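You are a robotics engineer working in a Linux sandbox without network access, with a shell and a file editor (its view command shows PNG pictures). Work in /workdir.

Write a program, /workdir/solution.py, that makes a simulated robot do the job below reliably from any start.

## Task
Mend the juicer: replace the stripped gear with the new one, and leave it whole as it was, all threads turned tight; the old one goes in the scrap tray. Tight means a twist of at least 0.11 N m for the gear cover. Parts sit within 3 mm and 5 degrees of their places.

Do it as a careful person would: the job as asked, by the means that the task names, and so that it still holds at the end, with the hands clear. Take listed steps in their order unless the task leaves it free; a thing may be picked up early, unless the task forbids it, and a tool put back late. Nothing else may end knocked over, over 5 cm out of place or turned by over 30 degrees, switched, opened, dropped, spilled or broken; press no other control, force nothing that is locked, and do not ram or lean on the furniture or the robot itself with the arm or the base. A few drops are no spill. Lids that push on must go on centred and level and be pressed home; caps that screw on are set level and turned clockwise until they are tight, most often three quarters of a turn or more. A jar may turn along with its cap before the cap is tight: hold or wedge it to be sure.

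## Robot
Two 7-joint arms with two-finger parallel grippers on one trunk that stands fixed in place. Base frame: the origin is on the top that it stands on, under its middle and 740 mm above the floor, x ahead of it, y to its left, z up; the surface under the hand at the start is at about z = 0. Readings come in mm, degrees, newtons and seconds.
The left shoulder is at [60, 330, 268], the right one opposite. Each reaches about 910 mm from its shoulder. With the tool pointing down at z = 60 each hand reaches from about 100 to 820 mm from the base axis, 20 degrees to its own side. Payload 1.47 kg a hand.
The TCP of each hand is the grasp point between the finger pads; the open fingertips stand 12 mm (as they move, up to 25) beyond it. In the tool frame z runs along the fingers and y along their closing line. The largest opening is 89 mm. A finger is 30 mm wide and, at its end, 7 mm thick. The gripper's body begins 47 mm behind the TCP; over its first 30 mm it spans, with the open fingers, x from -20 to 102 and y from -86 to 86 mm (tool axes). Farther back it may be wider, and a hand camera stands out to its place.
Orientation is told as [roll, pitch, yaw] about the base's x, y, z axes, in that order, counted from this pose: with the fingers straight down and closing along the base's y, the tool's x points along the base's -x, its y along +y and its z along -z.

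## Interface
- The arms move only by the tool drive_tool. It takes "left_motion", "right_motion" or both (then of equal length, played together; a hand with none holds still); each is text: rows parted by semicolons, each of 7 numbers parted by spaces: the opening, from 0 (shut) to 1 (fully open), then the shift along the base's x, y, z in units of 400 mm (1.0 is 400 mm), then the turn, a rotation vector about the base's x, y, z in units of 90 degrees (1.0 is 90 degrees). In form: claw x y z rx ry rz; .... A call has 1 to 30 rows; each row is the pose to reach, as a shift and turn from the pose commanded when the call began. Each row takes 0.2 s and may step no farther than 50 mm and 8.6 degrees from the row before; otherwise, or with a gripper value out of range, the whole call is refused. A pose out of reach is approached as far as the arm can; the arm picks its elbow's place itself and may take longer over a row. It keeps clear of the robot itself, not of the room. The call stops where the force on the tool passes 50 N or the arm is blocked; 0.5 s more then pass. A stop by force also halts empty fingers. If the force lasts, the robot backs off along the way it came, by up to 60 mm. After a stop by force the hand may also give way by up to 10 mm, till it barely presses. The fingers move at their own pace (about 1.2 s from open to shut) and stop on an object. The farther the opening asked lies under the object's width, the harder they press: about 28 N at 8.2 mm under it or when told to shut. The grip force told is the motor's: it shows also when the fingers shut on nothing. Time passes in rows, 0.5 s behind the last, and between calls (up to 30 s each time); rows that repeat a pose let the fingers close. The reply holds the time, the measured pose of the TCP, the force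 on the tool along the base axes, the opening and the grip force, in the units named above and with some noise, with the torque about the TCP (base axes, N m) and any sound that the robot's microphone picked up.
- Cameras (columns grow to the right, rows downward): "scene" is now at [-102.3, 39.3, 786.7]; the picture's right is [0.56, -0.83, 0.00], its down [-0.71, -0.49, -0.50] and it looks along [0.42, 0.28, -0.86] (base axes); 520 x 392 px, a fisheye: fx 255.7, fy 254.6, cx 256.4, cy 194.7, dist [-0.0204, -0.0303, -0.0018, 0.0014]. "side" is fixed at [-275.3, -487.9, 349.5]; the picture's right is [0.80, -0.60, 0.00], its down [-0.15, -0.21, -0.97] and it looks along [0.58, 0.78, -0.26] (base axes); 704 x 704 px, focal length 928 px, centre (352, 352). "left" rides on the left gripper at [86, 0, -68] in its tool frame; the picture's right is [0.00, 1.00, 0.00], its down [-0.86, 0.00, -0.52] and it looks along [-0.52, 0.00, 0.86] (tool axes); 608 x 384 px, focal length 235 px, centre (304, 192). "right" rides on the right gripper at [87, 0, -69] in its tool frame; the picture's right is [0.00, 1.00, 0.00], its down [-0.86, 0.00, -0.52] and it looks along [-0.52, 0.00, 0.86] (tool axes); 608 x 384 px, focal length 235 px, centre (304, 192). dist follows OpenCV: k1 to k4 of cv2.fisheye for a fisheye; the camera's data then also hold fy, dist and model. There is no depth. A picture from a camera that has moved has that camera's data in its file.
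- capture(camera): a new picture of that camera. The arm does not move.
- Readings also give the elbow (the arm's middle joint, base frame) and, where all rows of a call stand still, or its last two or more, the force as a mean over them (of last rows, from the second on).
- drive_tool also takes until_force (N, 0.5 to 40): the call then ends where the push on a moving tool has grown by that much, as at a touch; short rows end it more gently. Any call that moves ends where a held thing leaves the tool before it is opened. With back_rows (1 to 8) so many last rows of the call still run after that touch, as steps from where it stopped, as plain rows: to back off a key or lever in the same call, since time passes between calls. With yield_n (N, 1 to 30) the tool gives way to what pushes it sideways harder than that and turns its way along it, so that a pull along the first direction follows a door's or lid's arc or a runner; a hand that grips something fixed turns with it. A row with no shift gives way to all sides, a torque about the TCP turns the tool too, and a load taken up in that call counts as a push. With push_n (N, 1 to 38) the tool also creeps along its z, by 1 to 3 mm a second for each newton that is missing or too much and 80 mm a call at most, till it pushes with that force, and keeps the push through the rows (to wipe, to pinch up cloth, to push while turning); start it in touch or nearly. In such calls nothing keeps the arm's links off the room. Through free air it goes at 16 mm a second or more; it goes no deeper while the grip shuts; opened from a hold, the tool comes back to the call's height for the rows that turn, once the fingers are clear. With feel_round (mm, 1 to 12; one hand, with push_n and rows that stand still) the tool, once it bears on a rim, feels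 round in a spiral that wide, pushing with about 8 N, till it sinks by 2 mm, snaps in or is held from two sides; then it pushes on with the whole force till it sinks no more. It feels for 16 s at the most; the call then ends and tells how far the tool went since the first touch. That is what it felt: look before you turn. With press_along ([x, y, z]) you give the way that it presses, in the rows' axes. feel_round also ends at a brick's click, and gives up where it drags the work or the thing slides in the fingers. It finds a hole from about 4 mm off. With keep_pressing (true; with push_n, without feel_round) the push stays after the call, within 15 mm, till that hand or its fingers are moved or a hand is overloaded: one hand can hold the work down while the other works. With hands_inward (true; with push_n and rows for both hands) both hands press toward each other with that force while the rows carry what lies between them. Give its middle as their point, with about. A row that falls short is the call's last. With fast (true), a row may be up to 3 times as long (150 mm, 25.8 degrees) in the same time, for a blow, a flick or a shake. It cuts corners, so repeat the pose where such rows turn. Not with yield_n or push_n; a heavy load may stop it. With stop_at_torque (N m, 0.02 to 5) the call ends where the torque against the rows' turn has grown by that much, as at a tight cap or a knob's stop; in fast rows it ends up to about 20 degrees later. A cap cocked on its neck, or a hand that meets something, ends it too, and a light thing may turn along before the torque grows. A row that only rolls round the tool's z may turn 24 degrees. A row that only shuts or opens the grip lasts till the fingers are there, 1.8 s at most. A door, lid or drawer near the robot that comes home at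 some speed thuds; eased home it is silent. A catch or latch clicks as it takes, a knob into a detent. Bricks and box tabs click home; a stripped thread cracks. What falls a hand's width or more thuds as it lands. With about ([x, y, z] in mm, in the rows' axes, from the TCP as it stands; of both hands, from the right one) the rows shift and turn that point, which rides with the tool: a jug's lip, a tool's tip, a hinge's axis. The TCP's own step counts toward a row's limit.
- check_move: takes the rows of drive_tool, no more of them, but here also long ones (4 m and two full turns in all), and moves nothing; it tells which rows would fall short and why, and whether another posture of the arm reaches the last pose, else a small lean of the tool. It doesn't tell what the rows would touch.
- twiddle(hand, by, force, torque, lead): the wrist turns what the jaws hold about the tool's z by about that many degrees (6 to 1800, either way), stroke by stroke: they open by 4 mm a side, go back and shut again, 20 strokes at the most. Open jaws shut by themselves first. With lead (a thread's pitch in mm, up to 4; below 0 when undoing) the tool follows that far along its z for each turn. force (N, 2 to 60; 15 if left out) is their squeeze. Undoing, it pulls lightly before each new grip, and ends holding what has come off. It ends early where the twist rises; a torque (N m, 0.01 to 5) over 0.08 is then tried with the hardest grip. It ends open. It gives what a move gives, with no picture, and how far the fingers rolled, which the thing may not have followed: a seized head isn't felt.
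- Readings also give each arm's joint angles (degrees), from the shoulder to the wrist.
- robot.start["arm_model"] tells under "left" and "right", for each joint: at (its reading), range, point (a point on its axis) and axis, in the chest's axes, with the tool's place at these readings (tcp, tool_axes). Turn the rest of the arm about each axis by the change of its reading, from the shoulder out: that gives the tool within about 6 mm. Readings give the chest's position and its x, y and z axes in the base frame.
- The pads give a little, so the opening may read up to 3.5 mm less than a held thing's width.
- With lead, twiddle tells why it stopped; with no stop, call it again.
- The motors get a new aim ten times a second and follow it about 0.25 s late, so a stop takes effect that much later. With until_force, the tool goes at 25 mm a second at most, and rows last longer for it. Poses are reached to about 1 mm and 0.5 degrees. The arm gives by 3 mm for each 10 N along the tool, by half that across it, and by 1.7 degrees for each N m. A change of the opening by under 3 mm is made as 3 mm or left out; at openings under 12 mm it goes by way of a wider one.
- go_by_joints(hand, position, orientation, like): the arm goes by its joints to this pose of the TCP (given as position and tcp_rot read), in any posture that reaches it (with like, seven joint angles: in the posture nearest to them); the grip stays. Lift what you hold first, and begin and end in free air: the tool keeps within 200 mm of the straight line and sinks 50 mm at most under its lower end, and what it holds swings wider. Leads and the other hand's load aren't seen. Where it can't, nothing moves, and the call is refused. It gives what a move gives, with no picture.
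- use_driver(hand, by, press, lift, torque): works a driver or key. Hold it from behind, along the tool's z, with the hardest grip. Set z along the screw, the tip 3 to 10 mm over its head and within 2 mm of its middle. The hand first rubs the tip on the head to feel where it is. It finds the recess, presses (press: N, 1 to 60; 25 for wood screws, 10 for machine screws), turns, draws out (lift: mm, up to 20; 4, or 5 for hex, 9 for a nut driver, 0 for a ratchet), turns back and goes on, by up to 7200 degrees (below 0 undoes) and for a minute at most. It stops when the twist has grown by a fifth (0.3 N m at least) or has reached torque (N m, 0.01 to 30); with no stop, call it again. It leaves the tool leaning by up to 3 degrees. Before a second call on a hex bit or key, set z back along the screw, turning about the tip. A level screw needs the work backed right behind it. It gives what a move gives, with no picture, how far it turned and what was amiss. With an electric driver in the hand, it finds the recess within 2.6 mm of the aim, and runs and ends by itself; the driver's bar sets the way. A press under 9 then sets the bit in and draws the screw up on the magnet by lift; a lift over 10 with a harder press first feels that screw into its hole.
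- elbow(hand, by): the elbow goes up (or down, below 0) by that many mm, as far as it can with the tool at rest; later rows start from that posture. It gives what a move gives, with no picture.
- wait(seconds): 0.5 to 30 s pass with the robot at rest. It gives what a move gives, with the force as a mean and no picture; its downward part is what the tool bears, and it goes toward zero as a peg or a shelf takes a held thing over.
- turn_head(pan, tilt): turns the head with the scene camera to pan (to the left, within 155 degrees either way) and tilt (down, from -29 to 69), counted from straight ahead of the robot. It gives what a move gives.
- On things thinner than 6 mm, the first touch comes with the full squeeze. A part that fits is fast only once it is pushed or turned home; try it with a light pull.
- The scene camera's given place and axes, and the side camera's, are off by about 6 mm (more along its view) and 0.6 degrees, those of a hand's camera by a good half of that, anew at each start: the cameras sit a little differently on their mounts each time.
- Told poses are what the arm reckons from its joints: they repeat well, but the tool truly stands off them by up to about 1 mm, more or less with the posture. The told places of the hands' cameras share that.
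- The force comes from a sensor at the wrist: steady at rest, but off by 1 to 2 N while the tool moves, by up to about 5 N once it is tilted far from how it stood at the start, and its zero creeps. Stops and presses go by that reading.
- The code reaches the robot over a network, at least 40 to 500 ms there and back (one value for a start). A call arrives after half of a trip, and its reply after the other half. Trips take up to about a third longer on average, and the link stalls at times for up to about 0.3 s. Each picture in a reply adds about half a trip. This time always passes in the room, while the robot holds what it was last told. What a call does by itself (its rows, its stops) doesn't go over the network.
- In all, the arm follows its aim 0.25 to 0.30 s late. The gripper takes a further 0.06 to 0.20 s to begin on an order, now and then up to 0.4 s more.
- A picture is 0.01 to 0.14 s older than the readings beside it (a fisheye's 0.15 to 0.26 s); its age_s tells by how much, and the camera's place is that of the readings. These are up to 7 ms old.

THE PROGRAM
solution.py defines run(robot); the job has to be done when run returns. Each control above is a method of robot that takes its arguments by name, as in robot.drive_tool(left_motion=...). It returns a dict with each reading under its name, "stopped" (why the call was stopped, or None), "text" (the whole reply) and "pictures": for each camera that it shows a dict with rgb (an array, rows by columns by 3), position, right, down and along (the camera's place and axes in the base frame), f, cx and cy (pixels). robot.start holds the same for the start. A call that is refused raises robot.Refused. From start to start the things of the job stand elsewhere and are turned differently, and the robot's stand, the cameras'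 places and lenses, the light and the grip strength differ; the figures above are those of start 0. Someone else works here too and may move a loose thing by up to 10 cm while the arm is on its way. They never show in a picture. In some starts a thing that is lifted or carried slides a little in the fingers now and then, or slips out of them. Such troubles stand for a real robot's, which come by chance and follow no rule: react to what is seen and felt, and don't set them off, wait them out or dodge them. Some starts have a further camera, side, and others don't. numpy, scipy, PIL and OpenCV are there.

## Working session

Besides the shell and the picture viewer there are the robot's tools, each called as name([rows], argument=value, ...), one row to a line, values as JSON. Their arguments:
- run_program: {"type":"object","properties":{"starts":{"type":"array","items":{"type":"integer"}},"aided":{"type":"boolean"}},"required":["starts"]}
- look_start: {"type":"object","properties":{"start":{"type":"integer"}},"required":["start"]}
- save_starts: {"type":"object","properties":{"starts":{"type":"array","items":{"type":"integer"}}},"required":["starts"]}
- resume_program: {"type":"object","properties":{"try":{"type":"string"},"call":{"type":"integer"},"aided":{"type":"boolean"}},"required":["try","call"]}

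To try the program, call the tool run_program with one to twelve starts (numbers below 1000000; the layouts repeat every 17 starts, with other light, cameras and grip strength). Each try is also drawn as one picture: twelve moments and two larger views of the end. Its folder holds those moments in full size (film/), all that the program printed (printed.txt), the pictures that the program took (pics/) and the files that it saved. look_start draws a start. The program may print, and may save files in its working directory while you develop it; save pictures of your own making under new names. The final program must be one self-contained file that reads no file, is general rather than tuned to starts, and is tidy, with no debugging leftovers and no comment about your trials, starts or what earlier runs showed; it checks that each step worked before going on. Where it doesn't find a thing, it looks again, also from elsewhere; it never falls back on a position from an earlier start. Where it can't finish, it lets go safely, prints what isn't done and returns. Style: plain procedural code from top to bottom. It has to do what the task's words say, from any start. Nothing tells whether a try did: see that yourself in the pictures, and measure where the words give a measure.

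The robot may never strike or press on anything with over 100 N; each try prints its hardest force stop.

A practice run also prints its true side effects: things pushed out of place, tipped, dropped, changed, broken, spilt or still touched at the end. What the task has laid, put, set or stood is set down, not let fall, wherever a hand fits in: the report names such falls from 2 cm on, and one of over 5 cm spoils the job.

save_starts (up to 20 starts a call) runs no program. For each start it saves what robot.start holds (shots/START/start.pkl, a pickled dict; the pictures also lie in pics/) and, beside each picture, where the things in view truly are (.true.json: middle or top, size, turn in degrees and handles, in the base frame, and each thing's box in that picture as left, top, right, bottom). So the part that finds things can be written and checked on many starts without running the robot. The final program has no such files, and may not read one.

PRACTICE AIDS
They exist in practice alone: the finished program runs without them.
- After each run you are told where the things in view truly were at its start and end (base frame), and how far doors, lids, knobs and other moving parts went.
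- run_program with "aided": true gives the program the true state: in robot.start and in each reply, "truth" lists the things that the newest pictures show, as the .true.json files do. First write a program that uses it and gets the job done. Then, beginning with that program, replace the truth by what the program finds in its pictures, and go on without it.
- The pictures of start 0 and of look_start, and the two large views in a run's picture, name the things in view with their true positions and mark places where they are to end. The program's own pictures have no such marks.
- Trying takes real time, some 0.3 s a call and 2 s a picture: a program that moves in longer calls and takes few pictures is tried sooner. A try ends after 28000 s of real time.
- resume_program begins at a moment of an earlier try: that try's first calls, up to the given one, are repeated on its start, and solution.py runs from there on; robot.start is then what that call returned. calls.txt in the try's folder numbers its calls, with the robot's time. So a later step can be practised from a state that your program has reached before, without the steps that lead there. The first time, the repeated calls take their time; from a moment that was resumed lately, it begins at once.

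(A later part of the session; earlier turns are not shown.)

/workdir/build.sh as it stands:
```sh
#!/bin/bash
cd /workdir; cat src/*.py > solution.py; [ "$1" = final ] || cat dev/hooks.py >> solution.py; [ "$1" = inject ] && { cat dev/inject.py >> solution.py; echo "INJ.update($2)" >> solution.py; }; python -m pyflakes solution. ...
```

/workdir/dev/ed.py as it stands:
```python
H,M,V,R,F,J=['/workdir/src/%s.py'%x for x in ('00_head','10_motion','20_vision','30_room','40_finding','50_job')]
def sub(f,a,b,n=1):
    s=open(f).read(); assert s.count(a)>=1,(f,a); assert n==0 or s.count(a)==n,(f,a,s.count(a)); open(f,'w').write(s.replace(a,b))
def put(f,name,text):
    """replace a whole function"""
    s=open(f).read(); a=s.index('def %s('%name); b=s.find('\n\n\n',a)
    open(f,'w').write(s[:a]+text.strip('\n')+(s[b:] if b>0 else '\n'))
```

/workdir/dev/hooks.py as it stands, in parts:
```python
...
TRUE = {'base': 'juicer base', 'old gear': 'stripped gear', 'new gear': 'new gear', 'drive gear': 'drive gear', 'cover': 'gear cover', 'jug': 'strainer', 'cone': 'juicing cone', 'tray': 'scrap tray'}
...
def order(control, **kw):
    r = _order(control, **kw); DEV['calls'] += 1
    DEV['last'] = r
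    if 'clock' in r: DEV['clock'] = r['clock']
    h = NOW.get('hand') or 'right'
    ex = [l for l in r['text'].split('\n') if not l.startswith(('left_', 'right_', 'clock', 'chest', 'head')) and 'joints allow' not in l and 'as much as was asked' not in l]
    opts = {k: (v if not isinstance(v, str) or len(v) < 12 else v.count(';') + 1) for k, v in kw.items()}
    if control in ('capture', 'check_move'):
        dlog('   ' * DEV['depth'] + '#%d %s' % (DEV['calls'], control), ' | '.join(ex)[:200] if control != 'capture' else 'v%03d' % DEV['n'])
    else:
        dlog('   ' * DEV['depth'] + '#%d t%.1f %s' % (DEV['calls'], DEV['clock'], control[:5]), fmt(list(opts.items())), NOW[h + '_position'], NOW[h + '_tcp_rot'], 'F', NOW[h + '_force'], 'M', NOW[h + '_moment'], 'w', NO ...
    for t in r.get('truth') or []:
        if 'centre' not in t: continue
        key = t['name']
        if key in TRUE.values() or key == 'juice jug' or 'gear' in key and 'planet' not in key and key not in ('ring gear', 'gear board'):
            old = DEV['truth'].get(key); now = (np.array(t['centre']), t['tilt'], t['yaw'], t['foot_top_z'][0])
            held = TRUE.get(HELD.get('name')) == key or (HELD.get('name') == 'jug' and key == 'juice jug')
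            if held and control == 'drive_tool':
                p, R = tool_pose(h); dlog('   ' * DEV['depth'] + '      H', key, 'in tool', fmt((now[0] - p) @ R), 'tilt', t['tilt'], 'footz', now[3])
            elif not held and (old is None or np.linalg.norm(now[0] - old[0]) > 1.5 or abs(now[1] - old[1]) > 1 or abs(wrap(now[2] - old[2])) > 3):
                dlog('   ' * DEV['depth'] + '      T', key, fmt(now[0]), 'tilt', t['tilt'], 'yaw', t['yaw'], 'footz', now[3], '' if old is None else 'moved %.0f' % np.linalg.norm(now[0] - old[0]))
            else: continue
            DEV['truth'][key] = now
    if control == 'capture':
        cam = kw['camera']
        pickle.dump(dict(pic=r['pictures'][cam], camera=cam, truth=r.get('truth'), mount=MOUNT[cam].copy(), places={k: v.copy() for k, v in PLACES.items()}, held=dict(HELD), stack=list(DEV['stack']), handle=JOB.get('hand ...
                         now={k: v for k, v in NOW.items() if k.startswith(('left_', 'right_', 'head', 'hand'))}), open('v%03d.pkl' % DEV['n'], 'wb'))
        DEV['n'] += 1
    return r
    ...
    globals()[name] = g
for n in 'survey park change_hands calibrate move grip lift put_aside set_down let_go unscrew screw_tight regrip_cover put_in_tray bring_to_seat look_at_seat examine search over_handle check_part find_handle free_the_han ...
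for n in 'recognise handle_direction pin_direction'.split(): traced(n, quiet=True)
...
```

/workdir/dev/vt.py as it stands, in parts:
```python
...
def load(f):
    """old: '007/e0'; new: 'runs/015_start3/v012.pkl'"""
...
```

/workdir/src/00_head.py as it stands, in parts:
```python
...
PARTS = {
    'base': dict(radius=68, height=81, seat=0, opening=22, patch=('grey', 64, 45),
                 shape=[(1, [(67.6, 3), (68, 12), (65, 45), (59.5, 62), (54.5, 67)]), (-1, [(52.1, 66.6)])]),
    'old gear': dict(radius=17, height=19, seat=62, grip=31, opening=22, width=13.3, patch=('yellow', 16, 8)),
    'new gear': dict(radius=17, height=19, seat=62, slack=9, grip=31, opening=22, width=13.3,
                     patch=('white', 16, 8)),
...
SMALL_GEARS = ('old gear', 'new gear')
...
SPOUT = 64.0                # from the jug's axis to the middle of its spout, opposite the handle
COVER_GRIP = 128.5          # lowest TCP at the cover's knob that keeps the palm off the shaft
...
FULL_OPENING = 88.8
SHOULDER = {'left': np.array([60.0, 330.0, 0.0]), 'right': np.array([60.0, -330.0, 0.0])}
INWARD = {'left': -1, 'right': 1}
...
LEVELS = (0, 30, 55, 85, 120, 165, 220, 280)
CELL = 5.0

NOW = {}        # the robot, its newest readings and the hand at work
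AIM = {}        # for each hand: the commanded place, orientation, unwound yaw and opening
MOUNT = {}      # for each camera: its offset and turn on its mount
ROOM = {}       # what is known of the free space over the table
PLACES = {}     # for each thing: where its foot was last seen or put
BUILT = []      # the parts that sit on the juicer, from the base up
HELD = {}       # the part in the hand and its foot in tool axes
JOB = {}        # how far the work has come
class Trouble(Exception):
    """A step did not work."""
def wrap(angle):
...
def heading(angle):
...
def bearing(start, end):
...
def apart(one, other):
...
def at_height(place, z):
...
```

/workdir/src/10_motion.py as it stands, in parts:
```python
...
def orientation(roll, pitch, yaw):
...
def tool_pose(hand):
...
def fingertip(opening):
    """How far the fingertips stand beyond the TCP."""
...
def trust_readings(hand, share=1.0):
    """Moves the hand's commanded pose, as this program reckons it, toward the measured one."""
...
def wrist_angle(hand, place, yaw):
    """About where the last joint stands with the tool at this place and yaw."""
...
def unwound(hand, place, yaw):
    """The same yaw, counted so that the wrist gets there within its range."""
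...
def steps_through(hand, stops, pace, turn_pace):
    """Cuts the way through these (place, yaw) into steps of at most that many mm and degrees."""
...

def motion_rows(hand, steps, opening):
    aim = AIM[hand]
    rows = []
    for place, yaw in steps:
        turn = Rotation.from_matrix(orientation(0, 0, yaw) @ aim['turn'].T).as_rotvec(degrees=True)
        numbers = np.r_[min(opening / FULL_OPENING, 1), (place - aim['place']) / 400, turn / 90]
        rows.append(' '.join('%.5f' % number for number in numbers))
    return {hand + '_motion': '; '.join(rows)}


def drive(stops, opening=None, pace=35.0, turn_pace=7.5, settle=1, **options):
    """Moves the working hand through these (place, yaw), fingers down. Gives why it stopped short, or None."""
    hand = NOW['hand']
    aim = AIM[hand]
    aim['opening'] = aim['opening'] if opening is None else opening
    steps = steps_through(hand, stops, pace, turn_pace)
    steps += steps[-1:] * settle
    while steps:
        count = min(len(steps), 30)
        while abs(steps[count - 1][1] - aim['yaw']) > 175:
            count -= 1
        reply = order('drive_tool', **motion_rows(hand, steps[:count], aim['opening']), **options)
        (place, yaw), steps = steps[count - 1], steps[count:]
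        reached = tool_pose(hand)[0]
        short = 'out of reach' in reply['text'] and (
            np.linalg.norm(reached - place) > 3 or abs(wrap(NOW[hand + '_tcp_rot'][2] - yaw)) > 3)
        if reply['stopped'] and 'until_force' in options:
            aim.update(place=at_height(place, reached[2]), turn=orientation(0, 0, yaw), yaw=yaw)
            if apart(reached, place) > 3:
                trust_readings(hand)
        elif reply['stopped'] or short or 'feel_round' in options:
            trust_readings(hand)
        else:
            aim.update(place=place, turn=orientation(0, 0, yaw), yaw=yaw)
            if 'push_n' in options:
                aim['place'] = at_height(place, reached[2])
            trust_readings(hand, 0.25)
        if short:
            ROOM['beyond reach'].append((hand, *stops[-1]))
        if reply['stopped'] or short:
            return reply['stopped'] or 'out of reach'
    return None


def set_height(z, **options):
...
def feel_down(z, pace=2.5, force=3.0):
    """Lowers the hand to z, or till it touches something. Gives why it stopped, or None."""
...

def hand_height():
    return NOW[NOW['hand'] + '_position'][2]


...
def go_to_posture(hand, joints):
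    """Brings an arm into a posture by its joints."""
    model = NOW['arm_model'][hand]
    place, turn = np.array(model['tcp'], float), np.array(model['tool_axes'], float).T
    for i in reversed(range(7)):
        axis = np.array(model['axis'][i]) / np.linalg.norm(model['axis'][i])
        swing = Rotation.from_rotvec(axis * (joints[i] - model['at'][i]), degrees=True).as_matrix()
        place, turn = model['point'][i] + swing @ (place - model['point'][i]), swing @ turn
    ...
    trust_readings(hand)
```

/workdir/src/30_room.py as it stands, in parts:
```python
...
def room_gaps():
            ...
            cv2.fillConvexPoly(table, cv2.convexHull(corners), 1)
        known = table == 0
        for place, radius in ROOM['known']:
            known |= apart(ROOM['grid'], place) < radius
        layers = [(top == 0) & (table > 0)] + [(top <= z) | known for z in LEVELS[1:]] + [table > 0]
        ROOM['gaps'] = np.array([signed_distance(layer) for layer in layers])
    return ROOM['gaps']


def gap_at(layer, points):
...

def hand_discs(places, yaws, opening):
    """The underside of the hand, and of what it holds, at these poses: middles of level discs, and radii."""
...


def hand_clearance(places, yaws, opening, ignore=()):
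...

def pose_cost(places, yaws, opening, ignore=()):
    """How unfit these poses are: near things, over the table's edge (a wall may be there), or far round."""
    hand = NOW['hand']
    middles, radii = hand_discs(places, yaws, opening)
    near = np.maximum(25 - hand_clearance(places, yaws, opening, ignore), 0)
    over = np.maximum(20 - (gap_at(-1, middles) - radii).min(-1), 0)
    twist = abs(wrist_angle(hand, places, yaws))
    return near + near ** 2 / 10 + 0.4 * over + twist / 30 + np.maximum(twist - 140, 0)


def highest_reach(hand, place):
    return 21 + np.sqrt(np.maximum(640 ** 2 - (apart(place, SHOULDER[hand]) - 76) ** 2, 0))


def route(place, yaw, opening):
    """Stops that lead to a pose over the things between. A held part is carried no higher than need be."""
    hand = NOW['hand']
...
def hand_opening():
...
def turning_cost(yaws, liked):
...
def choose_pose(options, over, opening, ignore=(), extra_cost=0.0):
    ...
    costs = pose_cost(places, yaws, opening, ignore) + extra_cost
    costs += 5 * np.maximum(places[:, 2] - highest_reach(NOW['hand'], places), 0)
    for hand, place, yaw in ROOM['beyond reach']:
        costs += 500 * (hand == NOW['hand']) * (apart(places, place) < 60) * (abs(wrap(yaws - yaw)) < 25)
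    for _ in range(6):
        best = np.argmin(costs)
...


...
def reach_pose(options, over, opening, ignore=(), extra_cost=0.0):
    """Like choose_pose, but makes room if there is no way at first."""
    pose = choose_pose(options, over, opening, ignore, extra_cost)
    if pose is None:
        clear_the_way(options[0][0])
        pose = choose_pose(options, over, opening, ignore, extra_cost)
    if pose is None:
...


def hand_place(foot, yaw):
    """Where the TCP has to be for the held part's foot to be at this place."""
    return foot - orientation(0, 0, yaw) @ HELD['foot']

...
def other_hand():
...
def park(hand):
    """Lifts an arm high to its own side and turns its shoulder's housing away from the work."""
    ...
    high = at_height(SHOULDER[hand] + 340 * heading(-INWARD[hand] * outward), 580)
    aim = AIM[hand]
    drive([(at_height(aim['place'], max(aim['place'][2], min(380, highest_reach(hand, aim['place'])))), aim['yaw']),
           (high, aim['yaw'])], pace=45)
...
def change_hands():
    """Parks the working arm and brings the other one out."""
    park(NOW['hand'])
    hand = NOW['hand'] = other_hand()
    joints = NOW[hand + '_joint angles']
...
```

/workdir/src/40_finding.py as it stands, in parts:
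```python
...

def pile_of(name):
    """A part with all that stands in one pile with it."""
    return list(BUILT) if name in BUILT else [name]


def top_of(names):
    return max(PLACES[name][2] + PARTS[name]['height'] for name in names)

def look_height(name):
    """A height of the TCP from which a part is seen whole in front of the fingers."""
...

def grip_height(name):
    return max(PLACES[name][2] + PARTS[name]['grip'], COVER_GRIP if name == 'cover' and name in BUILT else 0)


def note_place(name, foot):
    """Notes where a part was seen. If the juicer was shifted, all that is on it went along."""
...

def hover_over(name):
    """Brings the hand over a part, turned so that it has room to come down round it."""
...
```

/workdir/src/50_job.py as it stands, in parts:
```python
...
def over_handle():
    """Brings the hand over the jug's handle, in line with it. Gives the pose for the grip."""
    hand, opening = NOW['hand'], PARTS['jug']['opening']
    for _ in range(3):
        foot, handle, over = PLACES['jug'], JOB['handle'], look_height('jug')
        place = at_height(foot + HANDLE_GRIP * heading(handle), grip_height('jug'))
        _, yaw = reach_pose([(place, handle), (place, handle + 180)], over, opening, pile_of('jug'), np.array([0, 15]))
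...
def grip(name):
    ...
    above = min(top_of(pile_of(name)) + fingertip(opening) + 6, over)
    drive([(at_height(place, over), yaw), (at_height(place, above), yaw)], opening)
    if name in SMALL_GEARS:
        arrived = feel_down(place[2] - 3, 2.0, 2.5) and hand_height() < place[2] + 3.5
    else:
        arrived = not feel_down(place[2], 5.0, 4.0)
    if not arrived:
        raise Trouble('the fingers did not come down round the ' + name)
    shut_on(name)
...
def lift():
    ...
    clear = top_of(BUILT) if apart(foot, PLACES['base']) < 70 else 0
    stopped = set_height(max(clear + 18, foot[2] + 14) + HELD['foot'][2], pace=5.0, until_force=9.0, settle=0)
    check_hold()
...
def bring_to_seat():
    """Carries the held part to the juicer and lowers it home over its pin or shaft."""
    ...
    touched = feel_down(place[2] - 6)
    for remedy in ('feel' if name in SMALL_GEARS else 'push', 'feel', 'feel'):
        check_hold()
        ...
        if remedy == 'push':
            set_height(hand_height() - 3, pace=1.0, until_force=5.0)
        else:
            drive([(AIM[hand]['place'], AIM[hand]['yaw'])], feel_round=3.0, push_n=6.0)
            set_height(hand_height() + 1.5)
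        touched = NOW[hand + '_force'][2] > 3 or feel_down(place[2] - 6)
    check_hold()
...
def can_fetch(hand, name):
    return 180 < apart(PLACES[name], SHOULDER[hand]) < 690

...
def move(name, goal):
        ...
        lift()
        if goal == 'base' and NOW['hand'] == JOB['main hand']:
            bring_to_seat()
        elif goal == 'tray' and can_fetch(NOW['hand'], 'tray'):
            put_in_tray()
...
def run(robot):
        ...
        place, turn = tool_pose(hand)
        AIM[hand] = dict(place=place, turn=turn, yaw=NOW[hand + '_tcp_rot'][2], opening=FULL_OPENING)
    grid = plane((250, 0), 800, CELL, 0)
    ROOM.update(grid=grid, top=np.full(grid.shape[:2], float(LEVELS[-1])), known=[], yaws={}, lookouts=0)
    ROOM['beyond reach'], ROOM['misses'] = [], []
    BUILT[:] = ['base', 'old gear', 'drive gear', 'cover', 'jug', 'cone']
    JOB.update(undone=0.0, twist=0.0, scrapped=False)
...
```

```bash
cd /workdir && python - <<'E'
import pickle
st=pickle.load(open('shots/2/start.pkl','rb')); print(st['arm_model']['left']['range'])
exec(open('dev/ed.py').read())
put(M,'motion_rows','''
def present_pitch(hand):
    return np.degrees(np.arcsin(np.clip(AIM[hand]['turn'][2, 0], -1, 1)))


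def motion_rows(hand, steps, opening):
    aim = AIM[hand]
    rows, pitch = [], present_pitch(hand)
    for place, yaw in steps:
        pitch += np.clip(aim['pitch'] - pitch, -PITCH_PACE, PITCH_PACE)
        turn = Rotation.from_matrix(orientation(0, pitch, yaw) @ aim['turn'].T).as_rotvec(degrees=True)
        numbers = np.r_[min(opening / FULL_OPENING, 1), (place - aim['place']) / 400, turn / 90]
        rows.append(' '.join('%.5f' % number for number in numbers))
    return {hand + '_motion': '; '.join(rows)}
''')
put(M,'drive','''
def drive(stops, opening=None, pace=35.0, turn_pace=7.5, settle=1, **options):
    """Moves the working hand through these (place, yaw). Gives why it stopped short, or None."""
    hand = NOW['hand']
    aim = AIM[hand]
    aim['opening'] = aim['opening'] if opening is None else opening
    steps = steps_through(hand, stops, pace, turn_pace)
    steps += steps[-1:] * max(settle, int(abs(aim['pitch'] - present_pitch(hand)) / PITCH_PACE) + 1 - len(steps))
    while steps:
        count = min(len(steps), 30)
        while abs(steps[count - 1][1] - aim['yaw']) > 175:
            count -= 1
        reply = order('drive_tool', **motion_rows(hand, steps[:count], aim['opening']), **options)
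        (place, yaw), steps = steps[count - 1], steps[count:]
        (reached, turned), turn = tool_pose(hand), orientation(0, aim['pitch'], yaw)
        short = 'out of reach' in reply['text'] and (
            np.linalg.norm(reached - place) > 3 or np.linalg.norm(turned - turn) > 0.075)
        if reply['stopped'] and 'until_force' in options:
            aim.update(place=at_height(place, reached[2]), turn=turn, yaw=yaw)
            if apart(reached, place) > 3:
                trust_readings(hand)
        elif reply['stopped'] or short or 'feel_round' in options:
            trust_readings(hand)
        else:
            aim.update(place=at_height(place, reached[2]) if 'push_n' in options else place, turn=turn, yaw=yaw)
            trust_readings(hand, 0.25)
        if reply['stopped'] or short:
            return reply['stopped'] or 'out of reach'
    return None
''')
sub(M,'''def hand_height():''','''def set_pitch(pitch):
    """Leans the tool about the line along which its fingers close; below 0 the camera sinks."""
    aim = AIM[NOW['hand']]
    aim['pitch'] = pitch
    if set_height(aim['place'][2]):
        raise Trouble('the hand cannot lean here')


def hand_height():''')
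sub(H,"CELL = 5.0\n","CELL = 5.0\nLEAN = -25.0                # the tool's pitch for things that an upright hand does not reach\nPITCH_PACE = 4.0\n")
sub(H,"orientation, unwound yaw and opening","orientation, pitch, unwound yaw and opening")
sub(J,"turn=turn, yaw=NOW","turn=turn, pitch=0.0, yaw=NOW")
put(R,'hand_discs','''
def tool_points(places, yaws, points):
    """Where points given in tool axes lie with the hand at these poses."""
    x, y, z = (np.array(points, float) @ orientation(0, AIM[NOW['hand']]['pitch'], 0).T).T
    cos, sin = np.cos(np.radians(yaws))[..., None], np.sin(np.radians(yaws))[..., None]
    return places[..., None, :] + np.stack(np.broadcast_arrays(x * cos - y * sin, x * sin + y * cos, z), -1)


def hand_discs(places, yaws, opening):
    """The underside of the hand, and of what it holds, at these poses: middles of level discs, and radii."""
    discs = [(0, 0, -47, 50), (55, 0, -47, 25), (82, 0, -47, 25), (0, 0, -150, 50), (0, 0, -250, 50)]
    for side in (-1, 1):
        discs += [(0, side * (opening / 2 + 3), fingertip(opening), 17), (0, side * (opening / 2 + 24), -15, 20)]
    if HELD:
        discs.append((*HELD['foot'], PARTS[HELD['name']]['radius']))
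    if HELD.get('name') == 'jug':
        discs.append((*HELD['foot'] + [np.sign(HELD['foot'][0]) * SPOUT, 0, -30], 16))
    discs = np.array(discs, float)
    return tool_points(places, yaws, discs[:, :3]), discs[:, 3]
''')
put(R,'pose_cost','''
def pose_cost(places, yaws, opening, ignore=()):
    """How unfit these poses are: near things or the other arm, over the table's edge, far round or far out."""
    hand = NOW['hand']
    middles, radii = hand_discs(places, yaws, opening)
    near = np.maximum(25 - hand_clearance(places, yaws, opening, ignore), 0)
    over = np.maximum(20 - (gap_at(-1, middles) - radii).min(-1), 0)
    body = tool_points(places, yaws, [(0, -86, -60), (0, 86, -60), (102, 0, -60), (0, 0, -250)])
    cramped = np.maximum(150 - apart(body, SHOULDER[other_hand()]), 0).sum(-1)
    twist = abs(wrist_angle(hand, places, yaws))
    stretch = np.maximum(places[:, 2] - highest_reach(hand, body[:, 3]), 0)
    costs = near + near ** 2 / 10 + 0.4 * over + 0.5 * cramped + twist / 30 + np.maximum(twist - 140, 0) + 5 * stretch
    for pitch, place, yaw in AIM[hand]['beyond reach']:
        costs += 500 * (pitch == AIM[hand]['pitch']) * (apart(places, place) < 60) * (abs(wrap(yaws - yaw)) < 25)
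    return np.where(near < 60, costs, np.inf)
''')
sub(R,"""    costs += 5 * np.maximum(places[:, 2] - highest_reach(NOW['hand'], places), 0)
    for hand, place, yaw in ROOM['beyond reach']:
        costs += 500 * (hand == NOW['hand']) * (apart(places, place) < 60) * (abs(wrap(yaws - yaw)) < 25)
""","")
sub(J,"    ROOM['beyond reach'], ROOM['misses'] = [], []\n","")
sub(J,"known=[], yaws={}, lookouts=0)","known=[], yaws={}, misses=[],\n                lookouts=0)")
sub(J,"opening=FULL_OPENING)\n","opening=FULL_OPENING)\n        AIM[hand]['beyond reach'] = []\n")
put(R,'travel','''
def note_beyond_reach(place, yaw):
    aim = AIM[NOW['hand']]
    aim['beyond reach'].append((aim['pitch'], place, yaw))


def travel(place, yaw, opening=None):
    """Brings the working hand to a pose, over whatever lies between."""
    stopped = drive(route(place, yaw, hand_opening() if opening is None else opening), opening)
    if stopped == 'out of reach':
        note_beyond_reach(place, yaw)
    if stopped:
        raise Trouble('the hand was stopped on its way: ' + stopped)
''')
put(R,'clear_the_way','''
def draw_back():
    """Draws the hand into open space before the arm's shoulder: first straight, then turning."""
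    hand = NOW['hand']
    aim = AIM[hand]
    middle = (aim['place'] + SHOULDER[hand] + 420 * heading(INWARD[hand] * 40)) / 2
    middle = at_height(middle, max(hand_height(), 280))
    if apart(aim['place'], SHOULDER[other_hand()]) < 220:
        away = 70 * heading(bearing(SHOULDER[other_hand()], aim['place']))
        drive([(aim['place'] + away + [0, 0, 40], aim['yaw'])])
    drive(route(middle, aim['yaw'], hand_opening()))
    drive([(aim['place'], unwound(hand, middle, bearing(SHOULDER[hand], middle) + 180))])


def clear_the_way(place):
    """Turns the head's foot away from a place near it, and draws the hand back."""
    draw_back()
    side = bearing(np.zeros(3), place)
    if apart(place, np.zeros(3)) < 220 and abs(wrap(side - NOW['head pan, tilt'][0])) < 65:
        order('turn_head', pan=float(side - np.sign(side) * 75), tilt=60.0)


def lean_to(pitch):
    if AIM[NOW['hand']]['pitch'] != pitch:
        draw_back()
        set_pitch(pitch)
''')
sub(R,"""    if pose is None:
        raise Trouble('the hand cannot get there')""","""    if pose is None:
        note_beyond_reach(*options[0])
        raise Trouble('the hand cannot get there')""")
sub(R,"return foot - orientation(0, 0, yaw) @ HELD['foot']","return foot - orientation(0, AIM[NOW['hand']]['pitch'], yaw) @ HELD['foot']")
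sub(R,"""    aim = AIM[hand]
    drive([(at_height(aim['place'], max(""","""    aim = AIM[hand]
    drive([(at_height(aim['place'], max(""")
sub(R,"""    park(NOW['hand'])
""","""    lean_to(0.0)
    park(NOW['hand'])
""")
sub(R,"""        known = table == 0
        for place, radius in ROOM['known']:
            known |= apart(ROOM['grid'], place) < radius
        layers = [(top == 0) & (table > 0)] + [(top <= z) | known for z in LEVELS[1:]] + [table > 0]
""","""        table, known = table > 0, np.zeros(top.shape, bool)
        for place, radius in ROOM['known']:
            known |= apart(ROOM['grid'], place) < radius
        layers = [((top == 0) | known) & table] + [(top <= z) | known | ~table for z in LEVELS[1:]] + [table]
""")
put(F,'hover_over','''
def hard_to_reach(place):
    """Whether the working hand has to lean to get down at a place."""
    hand = NOW['hand']
    return (apart(place, SHOULDER[other_hand()]) < 170 or apart(place, SHOULDER[hand]) > 680
            or sum(apart(place, where) < 20 for pitch, where, _ in AIM[hand]['beyond reach'] if not pitch) > 1)


def hover_over(name):
    """Brings the hand over a part, turned so that it has room to come down round it."""
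    foot, opening, over = PLACES[name], PARTS[name]['opening'], look_height(name)
    lean_to(LEAN if name not in BUILT + ['jug'] and hard_to_reach(foot) else 0.0)
    pile = pile_of(name)
    liked = ROOM['yaws'].get(pile[0], AIM[NOW['hand']]['yaw'])
    yaws = liked + np.arange(0, 360, 15)
    low = at_height(foot, over if name in ('base', 'jug') else grip_height(name))
    _, yaw = reach_pose([(low, yaw) for yaw in yaws], over, opening, pile, turning_cost(yaws, liked))
    ROOM['yaws'][pile[0]] = yaw
    travel(at_height(foot, over), yaw, opening)
''')
put(F,'pile_of','''
def pile_of(name):
    """A part with all that stands in one pile with it."""
    if name == 'old gear' and apart(PLACES[name], PLACES['tray']) < 50:
        return [name, 'tray']
    return list(BUILT) if name in BUILT else [name]
''')
put(F,'grip_height','''
def grip_height(name):
    lowest = COVER_GRIP if name == 'cover' and name in BUILT else 0
    return max(PLACES[name][2] + PARTS[name]['grip'] + (4 if AIM[NOW['hand']]['pitch'] else 0), lowest)
''')
sub(J,"""    drive([(at_height(place, over), yaw), (at_height(place, above), yaw)], opening)
    if name in SMALL_GEARS:
        arrived = feel_down(place[2] - 3, 2.0, 2.5) and hand_height() < place[2] + 3.5
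    else:
        arrived = not feel_down(place[2], 5.0, 4.0)
    if not arrived:
        raise""","""    drive([(at_height(place, over), yaw), (at_height(place, above), yaw)], opening)
    stopped = feel_down(place[2] - 3, 2.0, 2.5) if name in SMALL_GEARS else feel_down(place[2], 5.0, 4.0)
    if stopped == 'out of reach':
        note_beyond_reach(place, yaw)
    if bool(stopped) != (name in SMALL_GEARS) or hand_height() > place[2] + 3.5:
        raise""")
sub(J,"""    hand, opening = NOW['hand'], PARTS['jug']['opening']
    for _ in range(3):""","""    hand, opening = NOW['hand'], PARTS['jug']['opening']
    lean_to(0.0)
    for _ in range(3):""")
sub(J,"    stopped = set_height(max(clear + 18, foot[2] + 14) + HELD['foot'][2], pace=5.0,","    stopped = set_height(hand_height() + max(clear + 18 - foot[2], 14), pace=5.0,")
sub(J,"""        if goal == 'base' and NOW['hand'] == JOB['main hand']:
            bring_to_seat()
        elif goal == 'tray' and can_fetch(NOW['hand'], 'tray'):""","""        upright = not AIM[NOW['hand']]['pitch']
        if upright and goal == 'base' and NOW['hand'] == JOB['main hand']:
            bring_to_seat()
        elif upright and goal == 'tray' and can_fetch(NOW['hand'], 'tray'):""")
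sub(J,"    return 180 < apart(PLACES[name], SHOULDER[hand]) < 690","    return 180 < apart(PLACES[name], SHOULDER[hand]) < (690 if name in ('tray', 'jug') else 770)")
sub(J,"""    for remedy in ('feel' if name in SMALL_GEARS else 'push', 'feel', 'feel'):""","""    for remedy in ('push', 'feel', 'push', 'feel'):""")
sub(J,"""            set_height(hand_height() - 3, pace=1.0, until_force=5.0)
        else:
            drive([(AIM[hand]['place'], AIM[hand]['yaw'])], feel_round=3.0, push_n=6.0)
            set_height(hand_height() + 1.5)
""","""            set_height(hand_height(), push_n=8.0, settle=5)
        else:
            set_height(hand_height(), feel_round=3.0, push_n=6.0)
        set_height(hand_height() + 1.5)
""")
sub('dev/hooks.py',"""        if key in TRUE.values() or key == 'juice jug' or 'gear' in key and 'planet' not in key and key not in ('ring gear', 'gear board'):""","""        if 'planet gear' not in key:""")
sub('dev/hooks.py',"""            elif not held and (old is None or""","""            elif old is None and key not in TRUE.values(): pass
            elif not held and (old is None or""")
E
./build.sh; grep -n "def bring_to_seat" -A34 src/50_job.py | tail -22
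```

```text
[[-175.0, 175.0], [-116.0, 118.0], [-175.0, 175.0], [-3.0, 181.0], [-175.0, 175.0], [-95.0, 178.0], [-175.0, 175.0]]
1590 solution.py
290-    home = place[2] + PARTS[name]['slack']
291-    touched = feel_down(place[2] - 6)
292-    for remedy in ('push', 'feel', 'push', 'feel'):
293-        check_hold()
294-        if not touched or hand_height() < home:
295-            break
296-        if remedy == 'push':
297-            set_height(hand_height(), push_n=8.0, settle=5)
298-        else:
299-            set_height(hand_height(), feel_round=3.0, push_n=6.0)
300-        set_height(hand_height() + 1.5)
301-        touched = NOW[hand + '_force'][2] > 3 or feel_down(place[2] - 6)
302-    check_hold()
303-    if not touched or hand_height() > home:
304-        raise Trouble('the %s does not go home' % name)
305-    PLACES[name] = seat_of(name)
306-    BUILT.append(name)
307-    note_place(name, at_height(held_foot(), PLACES[name][2]))
308-
309-
310-def fitted(name):
311-    """Whether a part is on the juicer as it has to be in the end."""
```

```bash
cd /workdir && ls && wc -l src/*.py solution.py && cat build.sh && cat src/00_head.py src/10_motion.py
```

```text
build.sh
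dev
pics
runs
shots
solution.py
src
start0
    89 src/00_head.py
   159 src/10_motion.py
   201 src/20_vision.py
   266 src/30_room.py
   261 src/40_finding.py
   530 src/50_job.py
  1590 solution.py
  3096 total
#!/bin/bash
cd /workdir; cat src/*.py > solution.py; [ "$1" = final ] || cat dev/hooks.py >> solution.py; [ "$1" = inject ] && { cat dev/inject.py >> solution.py; echo "INJ.update($2)" >> solution.py; }; python -m pyflakes solution.py 2>/dev/null | head; python -c "import ast;ast.parse(open('solution.py').read())"; wc -l solution.py
"""Mends the juicer: takes it apart, swaps the stripped gear for the new one and builds it up again.

Lengths are in mm, angles in degrees, places in the robot's base frame. A part's place is that of its
foot: the middle of its underside.
"""
import cv2
import numpy as np
from scipy import ndimage
from scipy.optimize import least_squares
from scipy.spatial.transform import Rotation

# seat: height of the foot on the juicer; slack: how far over it a touch still counts as home.
# grip: height of the TCP over the foot. opening and width: the fingers before and after they shut.
# patch: colour, radius and height of the part seen from above. shape: contours as (sign, rings); each is
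# the outline of its rings (radius, height), lighter (1) or darker (-1) than what lies around, or either (0).
PARTS = {
    'base': dict(radius=68, height=81, seat=0, opening=22, patch=('grey', 64, 45),
                 shape=[(1, [(67.6, 3), (68, 12), (65, 45), (59.5, 62), (54.5, 67)]), (-1, [(52.1, 66.6)])]),
    'old gear': dict(radius=17, height=19, seat=62, grip=31, opening=22, width=13.3, patch=('yellow', 16, 8)),
    'new gear': dict(radius=17, height=19, seat=62, slack=9, grip=31, opening=22, width=13.3,
                     patch=('white', 16, 8)),
    'drive gear': dict(radius=27, height=104, seat=70, slack=6, grip=62, opening=36, width=12, patch=('dark', 26, 6),
                       shape=[(0, [(27.3, 2), (27.3, 7)]), (-1, [(5.6, 14), (5.6, 98), (3, 104)])]),
    'cover': dict(radius=59, height=49, seat=62, slack=10, grip=64, opening=54, width=38.7, patch=('grey', 59, 20),
                  shape=[(0, [(59.1, 25.8)]), (-1, [(6.8, 49)])]),
    'jug': dict(radius=62, height=72, seat=89, slack=12, grip=45, opening=36, width=10.8, patch=('orange', 61, 66),
                shape=[(0, [(61.5, 52), (61.4, 71.8)]), (-1, [(57.2, 70.8)])]),
    'cone': dict(radius=27, height=52, seat=139, slack=10, grip=28, opening=70, width=54, patch=('grey', 27, 18),
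                 shape=[(0, [(27.4, 1), (27.1, 16), (23.7, 28), (16.6, 40), (7.8, 49), (1, 52)])]),
    'tray': dict(radius=72, height=25, patch=('red', 55, 14)),
}
SMALL_GEARS = ('old gear', 'new gear')
ASSEMBLY = ('new gear', 'drive gear', 'cover', 'jug', 'cone')
BORE_HEIGHT = 18.6          # of a small gear's top
PIN_RADIUS = 34.0           # from the juicer's axis to the small gear's pin, over which the jug's handle belongs
PINION_ANGLE = 37.3         # round the juicer's axis from that pin to the motor's pinion
HANDLE_LINE = ((72, 41), (77, 41), (82, 40), (87, 38), (91, 35), (94, 30), (95, 24))
HANDLE_GRIP = 86.0          # from the jug's axis to where its handle is held
SPOUT = 64.0                # from the jug's axis to the middle of its spout, opposite the handle
COVER_GRIP = 128.5          # lowest TCP at the cover's knob that keeps the palm off the shaft
THREAD_LEAD = 3.0
THREAD_TURN = 540.0
TIGHT = 0.11                # N m
TRAY_FLOOR = 4.0

FULL_OPENING = 88.8
SHOULDER = {'left': np.array([60.0, 330.0, 0.0]), 'right': np.array([60.0, -330.0, 0.0])}
INWARD = {'left': -1, 'right': 1}
LOOKOUTS = ((35, 420, 0), (5, 400, -45), (60, 450, 45), (-25, 400, 0))      # the arm's swing and reach, the head's pan
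LEVELS = (0, 30, 55, 85, 120, 165, 220, 280)
CELL = 5.0
LEAN = -25.0                # the tool's pitch for things that an upright hand does not reach
PITCH_PACE = 4.0

NOW = {}        # the robot, its newest readings and the hand at work
AIM = {}        # for each hand: the commanded place, orientation, pitch, unwound yaw and opening
MOUNT = {}      # for each camera: its offset and turn on its mount
ROOM = {}       # what is known of the free space over the table
PLACES = {}     # for each thing: where its foot was last seen or put
BUILT = []      # the parts that sit on the juicer, from the base up
HELD = {}       # the part in the hand and its foot in tool axes
JOB = {}        # how far the work has come


class Trouble(Exception):
    """A step did not work."""


def wrap(angle):
    return (angle + 180) % 360 - 180


def heading(angle):
    return np.array([np.cos(np.radians(angle)), np.sin(np.radians(angle)), 0.0])


def bearing(start, end):
    offset = np.asarray(end) - start
    return np.degrees(np.arctan2(offset[..., 1], offset[..., 0]))


def apart(one, other):
    return np.linalg.norm((np.asarray(one) - other)[..., :2], axis=-1)


def at_height(place, z):
    return np.array([place[0], place[1], z], float)


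# ---------------------------------------------------------------- arms

def order(control, **arguments):
    """Calls a control of the robot and keeps its readings."""
    try:
        reply = getattr(NOW['robot'], control)(**arguments)
    except NOW['robot'].Refused as refusal:
        raise Trouble('the robot refused a move: %s' % refusal)
    NOW.update({key: value for key, value in reply.items() if key.startswith(('left_', 'right_', 'head'))})
    return reply


def orientation(roll, pitch, yaw):
    return Rotation.from_euler('xyz', [roll, pitch, yaw], degrees=True).as_matrix() @ np.diag([-1.0, 1.0, -1.0])


def tool_pose(hand):
    return np.array(NOW[hand + '_position'], float), orientation(*NOW[hand + '_tcp_rot'])


def fingertip(opening):
    """How far the fingertips stand beyond the TCP."""
    return np.sqrt(55 ** 2 - (opening / 2 - 9) ** 2) - 30


def trust_readings(hand, share=1.0):
    """Moves the hand's commanded pose, as this program reckons it, toward the measured one."""
    aim = AIM[hand]
    place, turn = tool_pose(hand)
    slip = Rotation.from_matrix(turn @ aim['turn'].T).as_rotvec()
    aim['place'] = aim['place'] + share * (place - aim['place'])
    aim['turn'] = Rotation.from_rotvec(share * slip).as_matrix() @ aim['turn']
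    aim['yaw'] += share * wrap(NOW[hand + '_tcp_rot'][2] - aim['yaw'])


def wrist_angle(hand, place, yaw):
    """About where the last joint stands with the tool at this place and yaw."""
    swing = wrap(bearing(SHOULDER[hand], place) - bearing(SHOULDER[hand], AIM[hand]['place']))
    return wrap(INWARD[hand] * NOW[hand + '_joint angles'][6] + swing - yaw + AIM[hand]['yaw'])


def unwound(hand, place, yaw):
    """The same yaw, counted so that the wrist gets there within its range."""
    swing = wrap(bearing(SHOULDER[hand], place) - bearing(SHOULDER[hand], AIM[hand]['place']))
    return AIM[hand]['yaw'] + INWARD[hand] * NOW[hand + '_joint angles'][6] + swing - wrist_angle(hand, place, yaw)


def steps_through(hand, stops, pace, turn_pace):
    """Cuts the way through these (place, yaw) into steps of at most that many mm and degrees."""
    place, yaw = AIM[hand]['place'], AIM[hand]['yaw']
    steps = []
    for next_place, next_yaw in stops:
        count = int(np.ceil(max(np.linalg.norm(next_place - place) / pace, abs(next_yaw - yaw) / turn_pace) - 0.01))
        steps += [(place + (next_place - place) * i / count, yaw + (next_yaw - yaw) * i / count)
                  for i in range(1, count + 1)]
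        place, yaw = next_place, next_yaw
    return steps or [(place, yaw)]


def present_pitch(hand):
    return np.degrees(np.arcsin(np.clip(AIM[hand]['turn'][2, 0], -1, 1)))


def motion_rows(hand, steps, opening):
    aim = AIM[hand]
    rows, pitch = [], present_pitch(hand)
    for place, yaw in steps:
        pitch += np.clip(aim['pitch'] - pitch, -PITCH_PACE, PITCH_PACE)
        turn = Rotation.from_matrix(orientation(0, pitch, yaw) @ aim['turn'].T).as_rotvec(degrees=True)
        numbers = np.r_[min(opening / FULL_OPENING, 1), (place - aim['place']) / 400, turn / 90]
        rows.append(' '.join('%.5f' % number for number in numbers))
    return {hand + '_motion': '; '.join(rows)}


def drive(stops, opening=None, pace=35.0, turn_pace=7.5, settle=1, **options):
    """Moves the working hand through these (place, yaw). Gives why it stopped short, or None."""
    hand = NOW['hand']
    aim = AIM[hand]
    aim['opening'] = aim['opening'] if opening is None else opening
    steps = steps_through(hand, stops, pace, turn_pace)
    steps += steps[-1:] * max(settle, int(abs(aim['pitch'] - present_pitch(hand)) / PITCH_PACE) + 1 - len(steps))
    while steps:
        count = min(len(steps), 30)
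        while abs(steps[count - 1][1] - aim['yaw']) > 175:
            count -= 1
        reply = order('drive_tool', **motion_rows(hand, steps[:count], aim['opening']), **options)
        (place, yaw), steps = steps[count - 1], steps[count:]
        (reached, turned), turn = tool_pose(hand), orientation(0, aim['pitch'], yaw)
        short = 'out of reach' in reply['text'] and (
            np.linalg.norm(reached - place) > 3 or np.linalg.norm(turned - turn) > 0.075)
        if reply['stopped'] and 'until_force' in options:
            aim.update(place=at_height(place, reached[2]), turn=turn, yaw=yaw)
            if apart(reached, place) > 3:
                trust_readings(hand)
        elif reply['stopped'] or short or 'feel_round' in options:
            trust_readings(hand)
        else:
            aim.update(place=at_height(place, reached[2]) if 'push_n' in options else place, turn=turn, yaw=yaw)
            trust_readings(hand, 0.25)
        if reply['stopped'] or short:
            return reply['stopped'] or 'out of reach'
    return None


def set_height(z, **options):
    aim = AIM[NOW['hand']]
    return drive([(at_height(aim['place'], z), aim['yaw'])], **options)


def feel_down(z, pace=2.5, force=3.0):
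    """Lowers the hand to z, or till it touches something. Gives why it stopped, or None."""
    return set_height(z, pace=pace, until_force=force, settle=0)


def set_fingers(opening):
    set_height(AIM[NOW['hand']]['place'][2], opening=opening)
    return NOW[NOW['hand'] + '_width']


def set_pitch(pitch):
    """Leans the tool about the line along which its fingers close; below 0 the camera sinks."""
    aim = AIM[NOW['hand']]
    aim['pitch'] = pitch
    if set_height(aim['place'][2]):
        raise Trouble('the hand cannot lean here')


def hand_height():
    return NOW[NOW['hand'] + '_position'][2]


def first_refused(stops, opening):
    """The number of the first of these stops that the arm would not get to, or None."""
    hand = NOW['hand']
    steps = steps_through(hand, stops, 1e4, 80)
    aim = AIM[hand]
    rows = ['%.4f %.5f %.5f %.5f 0 0 %.5f' % (min(opening / FULL_OPENING, 1), *(place - aim['place']) / 400,
                                              (yaw - aim['yaw']) / 90) for place, yaw in steps]
    text = order('check_move', **{hand + '_motion': '; '.join(rows)})['text']
    if 'fall short' not in text:
        return None
    row = int(text.split('row ')[1].replace(',', ' ').split()[0])
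    return next((i for i in range(len(stops)) if len(steps_through(hand, stops[:i + 1], 1e4, 80)) >= row), 0)


def go_to_posture(hand, joints):
    """Brings an arm into a posture by its joints."""
    model = NOW['arm_model'][hand]
    place, turn = np.array(model['tcp'], float), np.array(model['tool_axes'], float).T
    for i in reversed(range(7)):
        axis = np.array(model['axis'][i]) / np.linalg.norm(model['axis'][i])
        swing = Rotation.from_rotvec(axis * (joints[i] - model['at'][i]), degrees=True).as_matrix()
        place, turn = model['point'][i] + swing @ (place - model['point'][i]), swing @ turn
    angles = Rotation.from_matrix(turn @ orientation(0, 0, 0)).as_euler('xyz', degrees=True)
    order('go_by_joints', hand=hand, position=(place + NOW['chest position']).tolist(),
          orientation=angles.tolist(), like=[float(angle) for angle in joints])
    trust_readings(hand)
```

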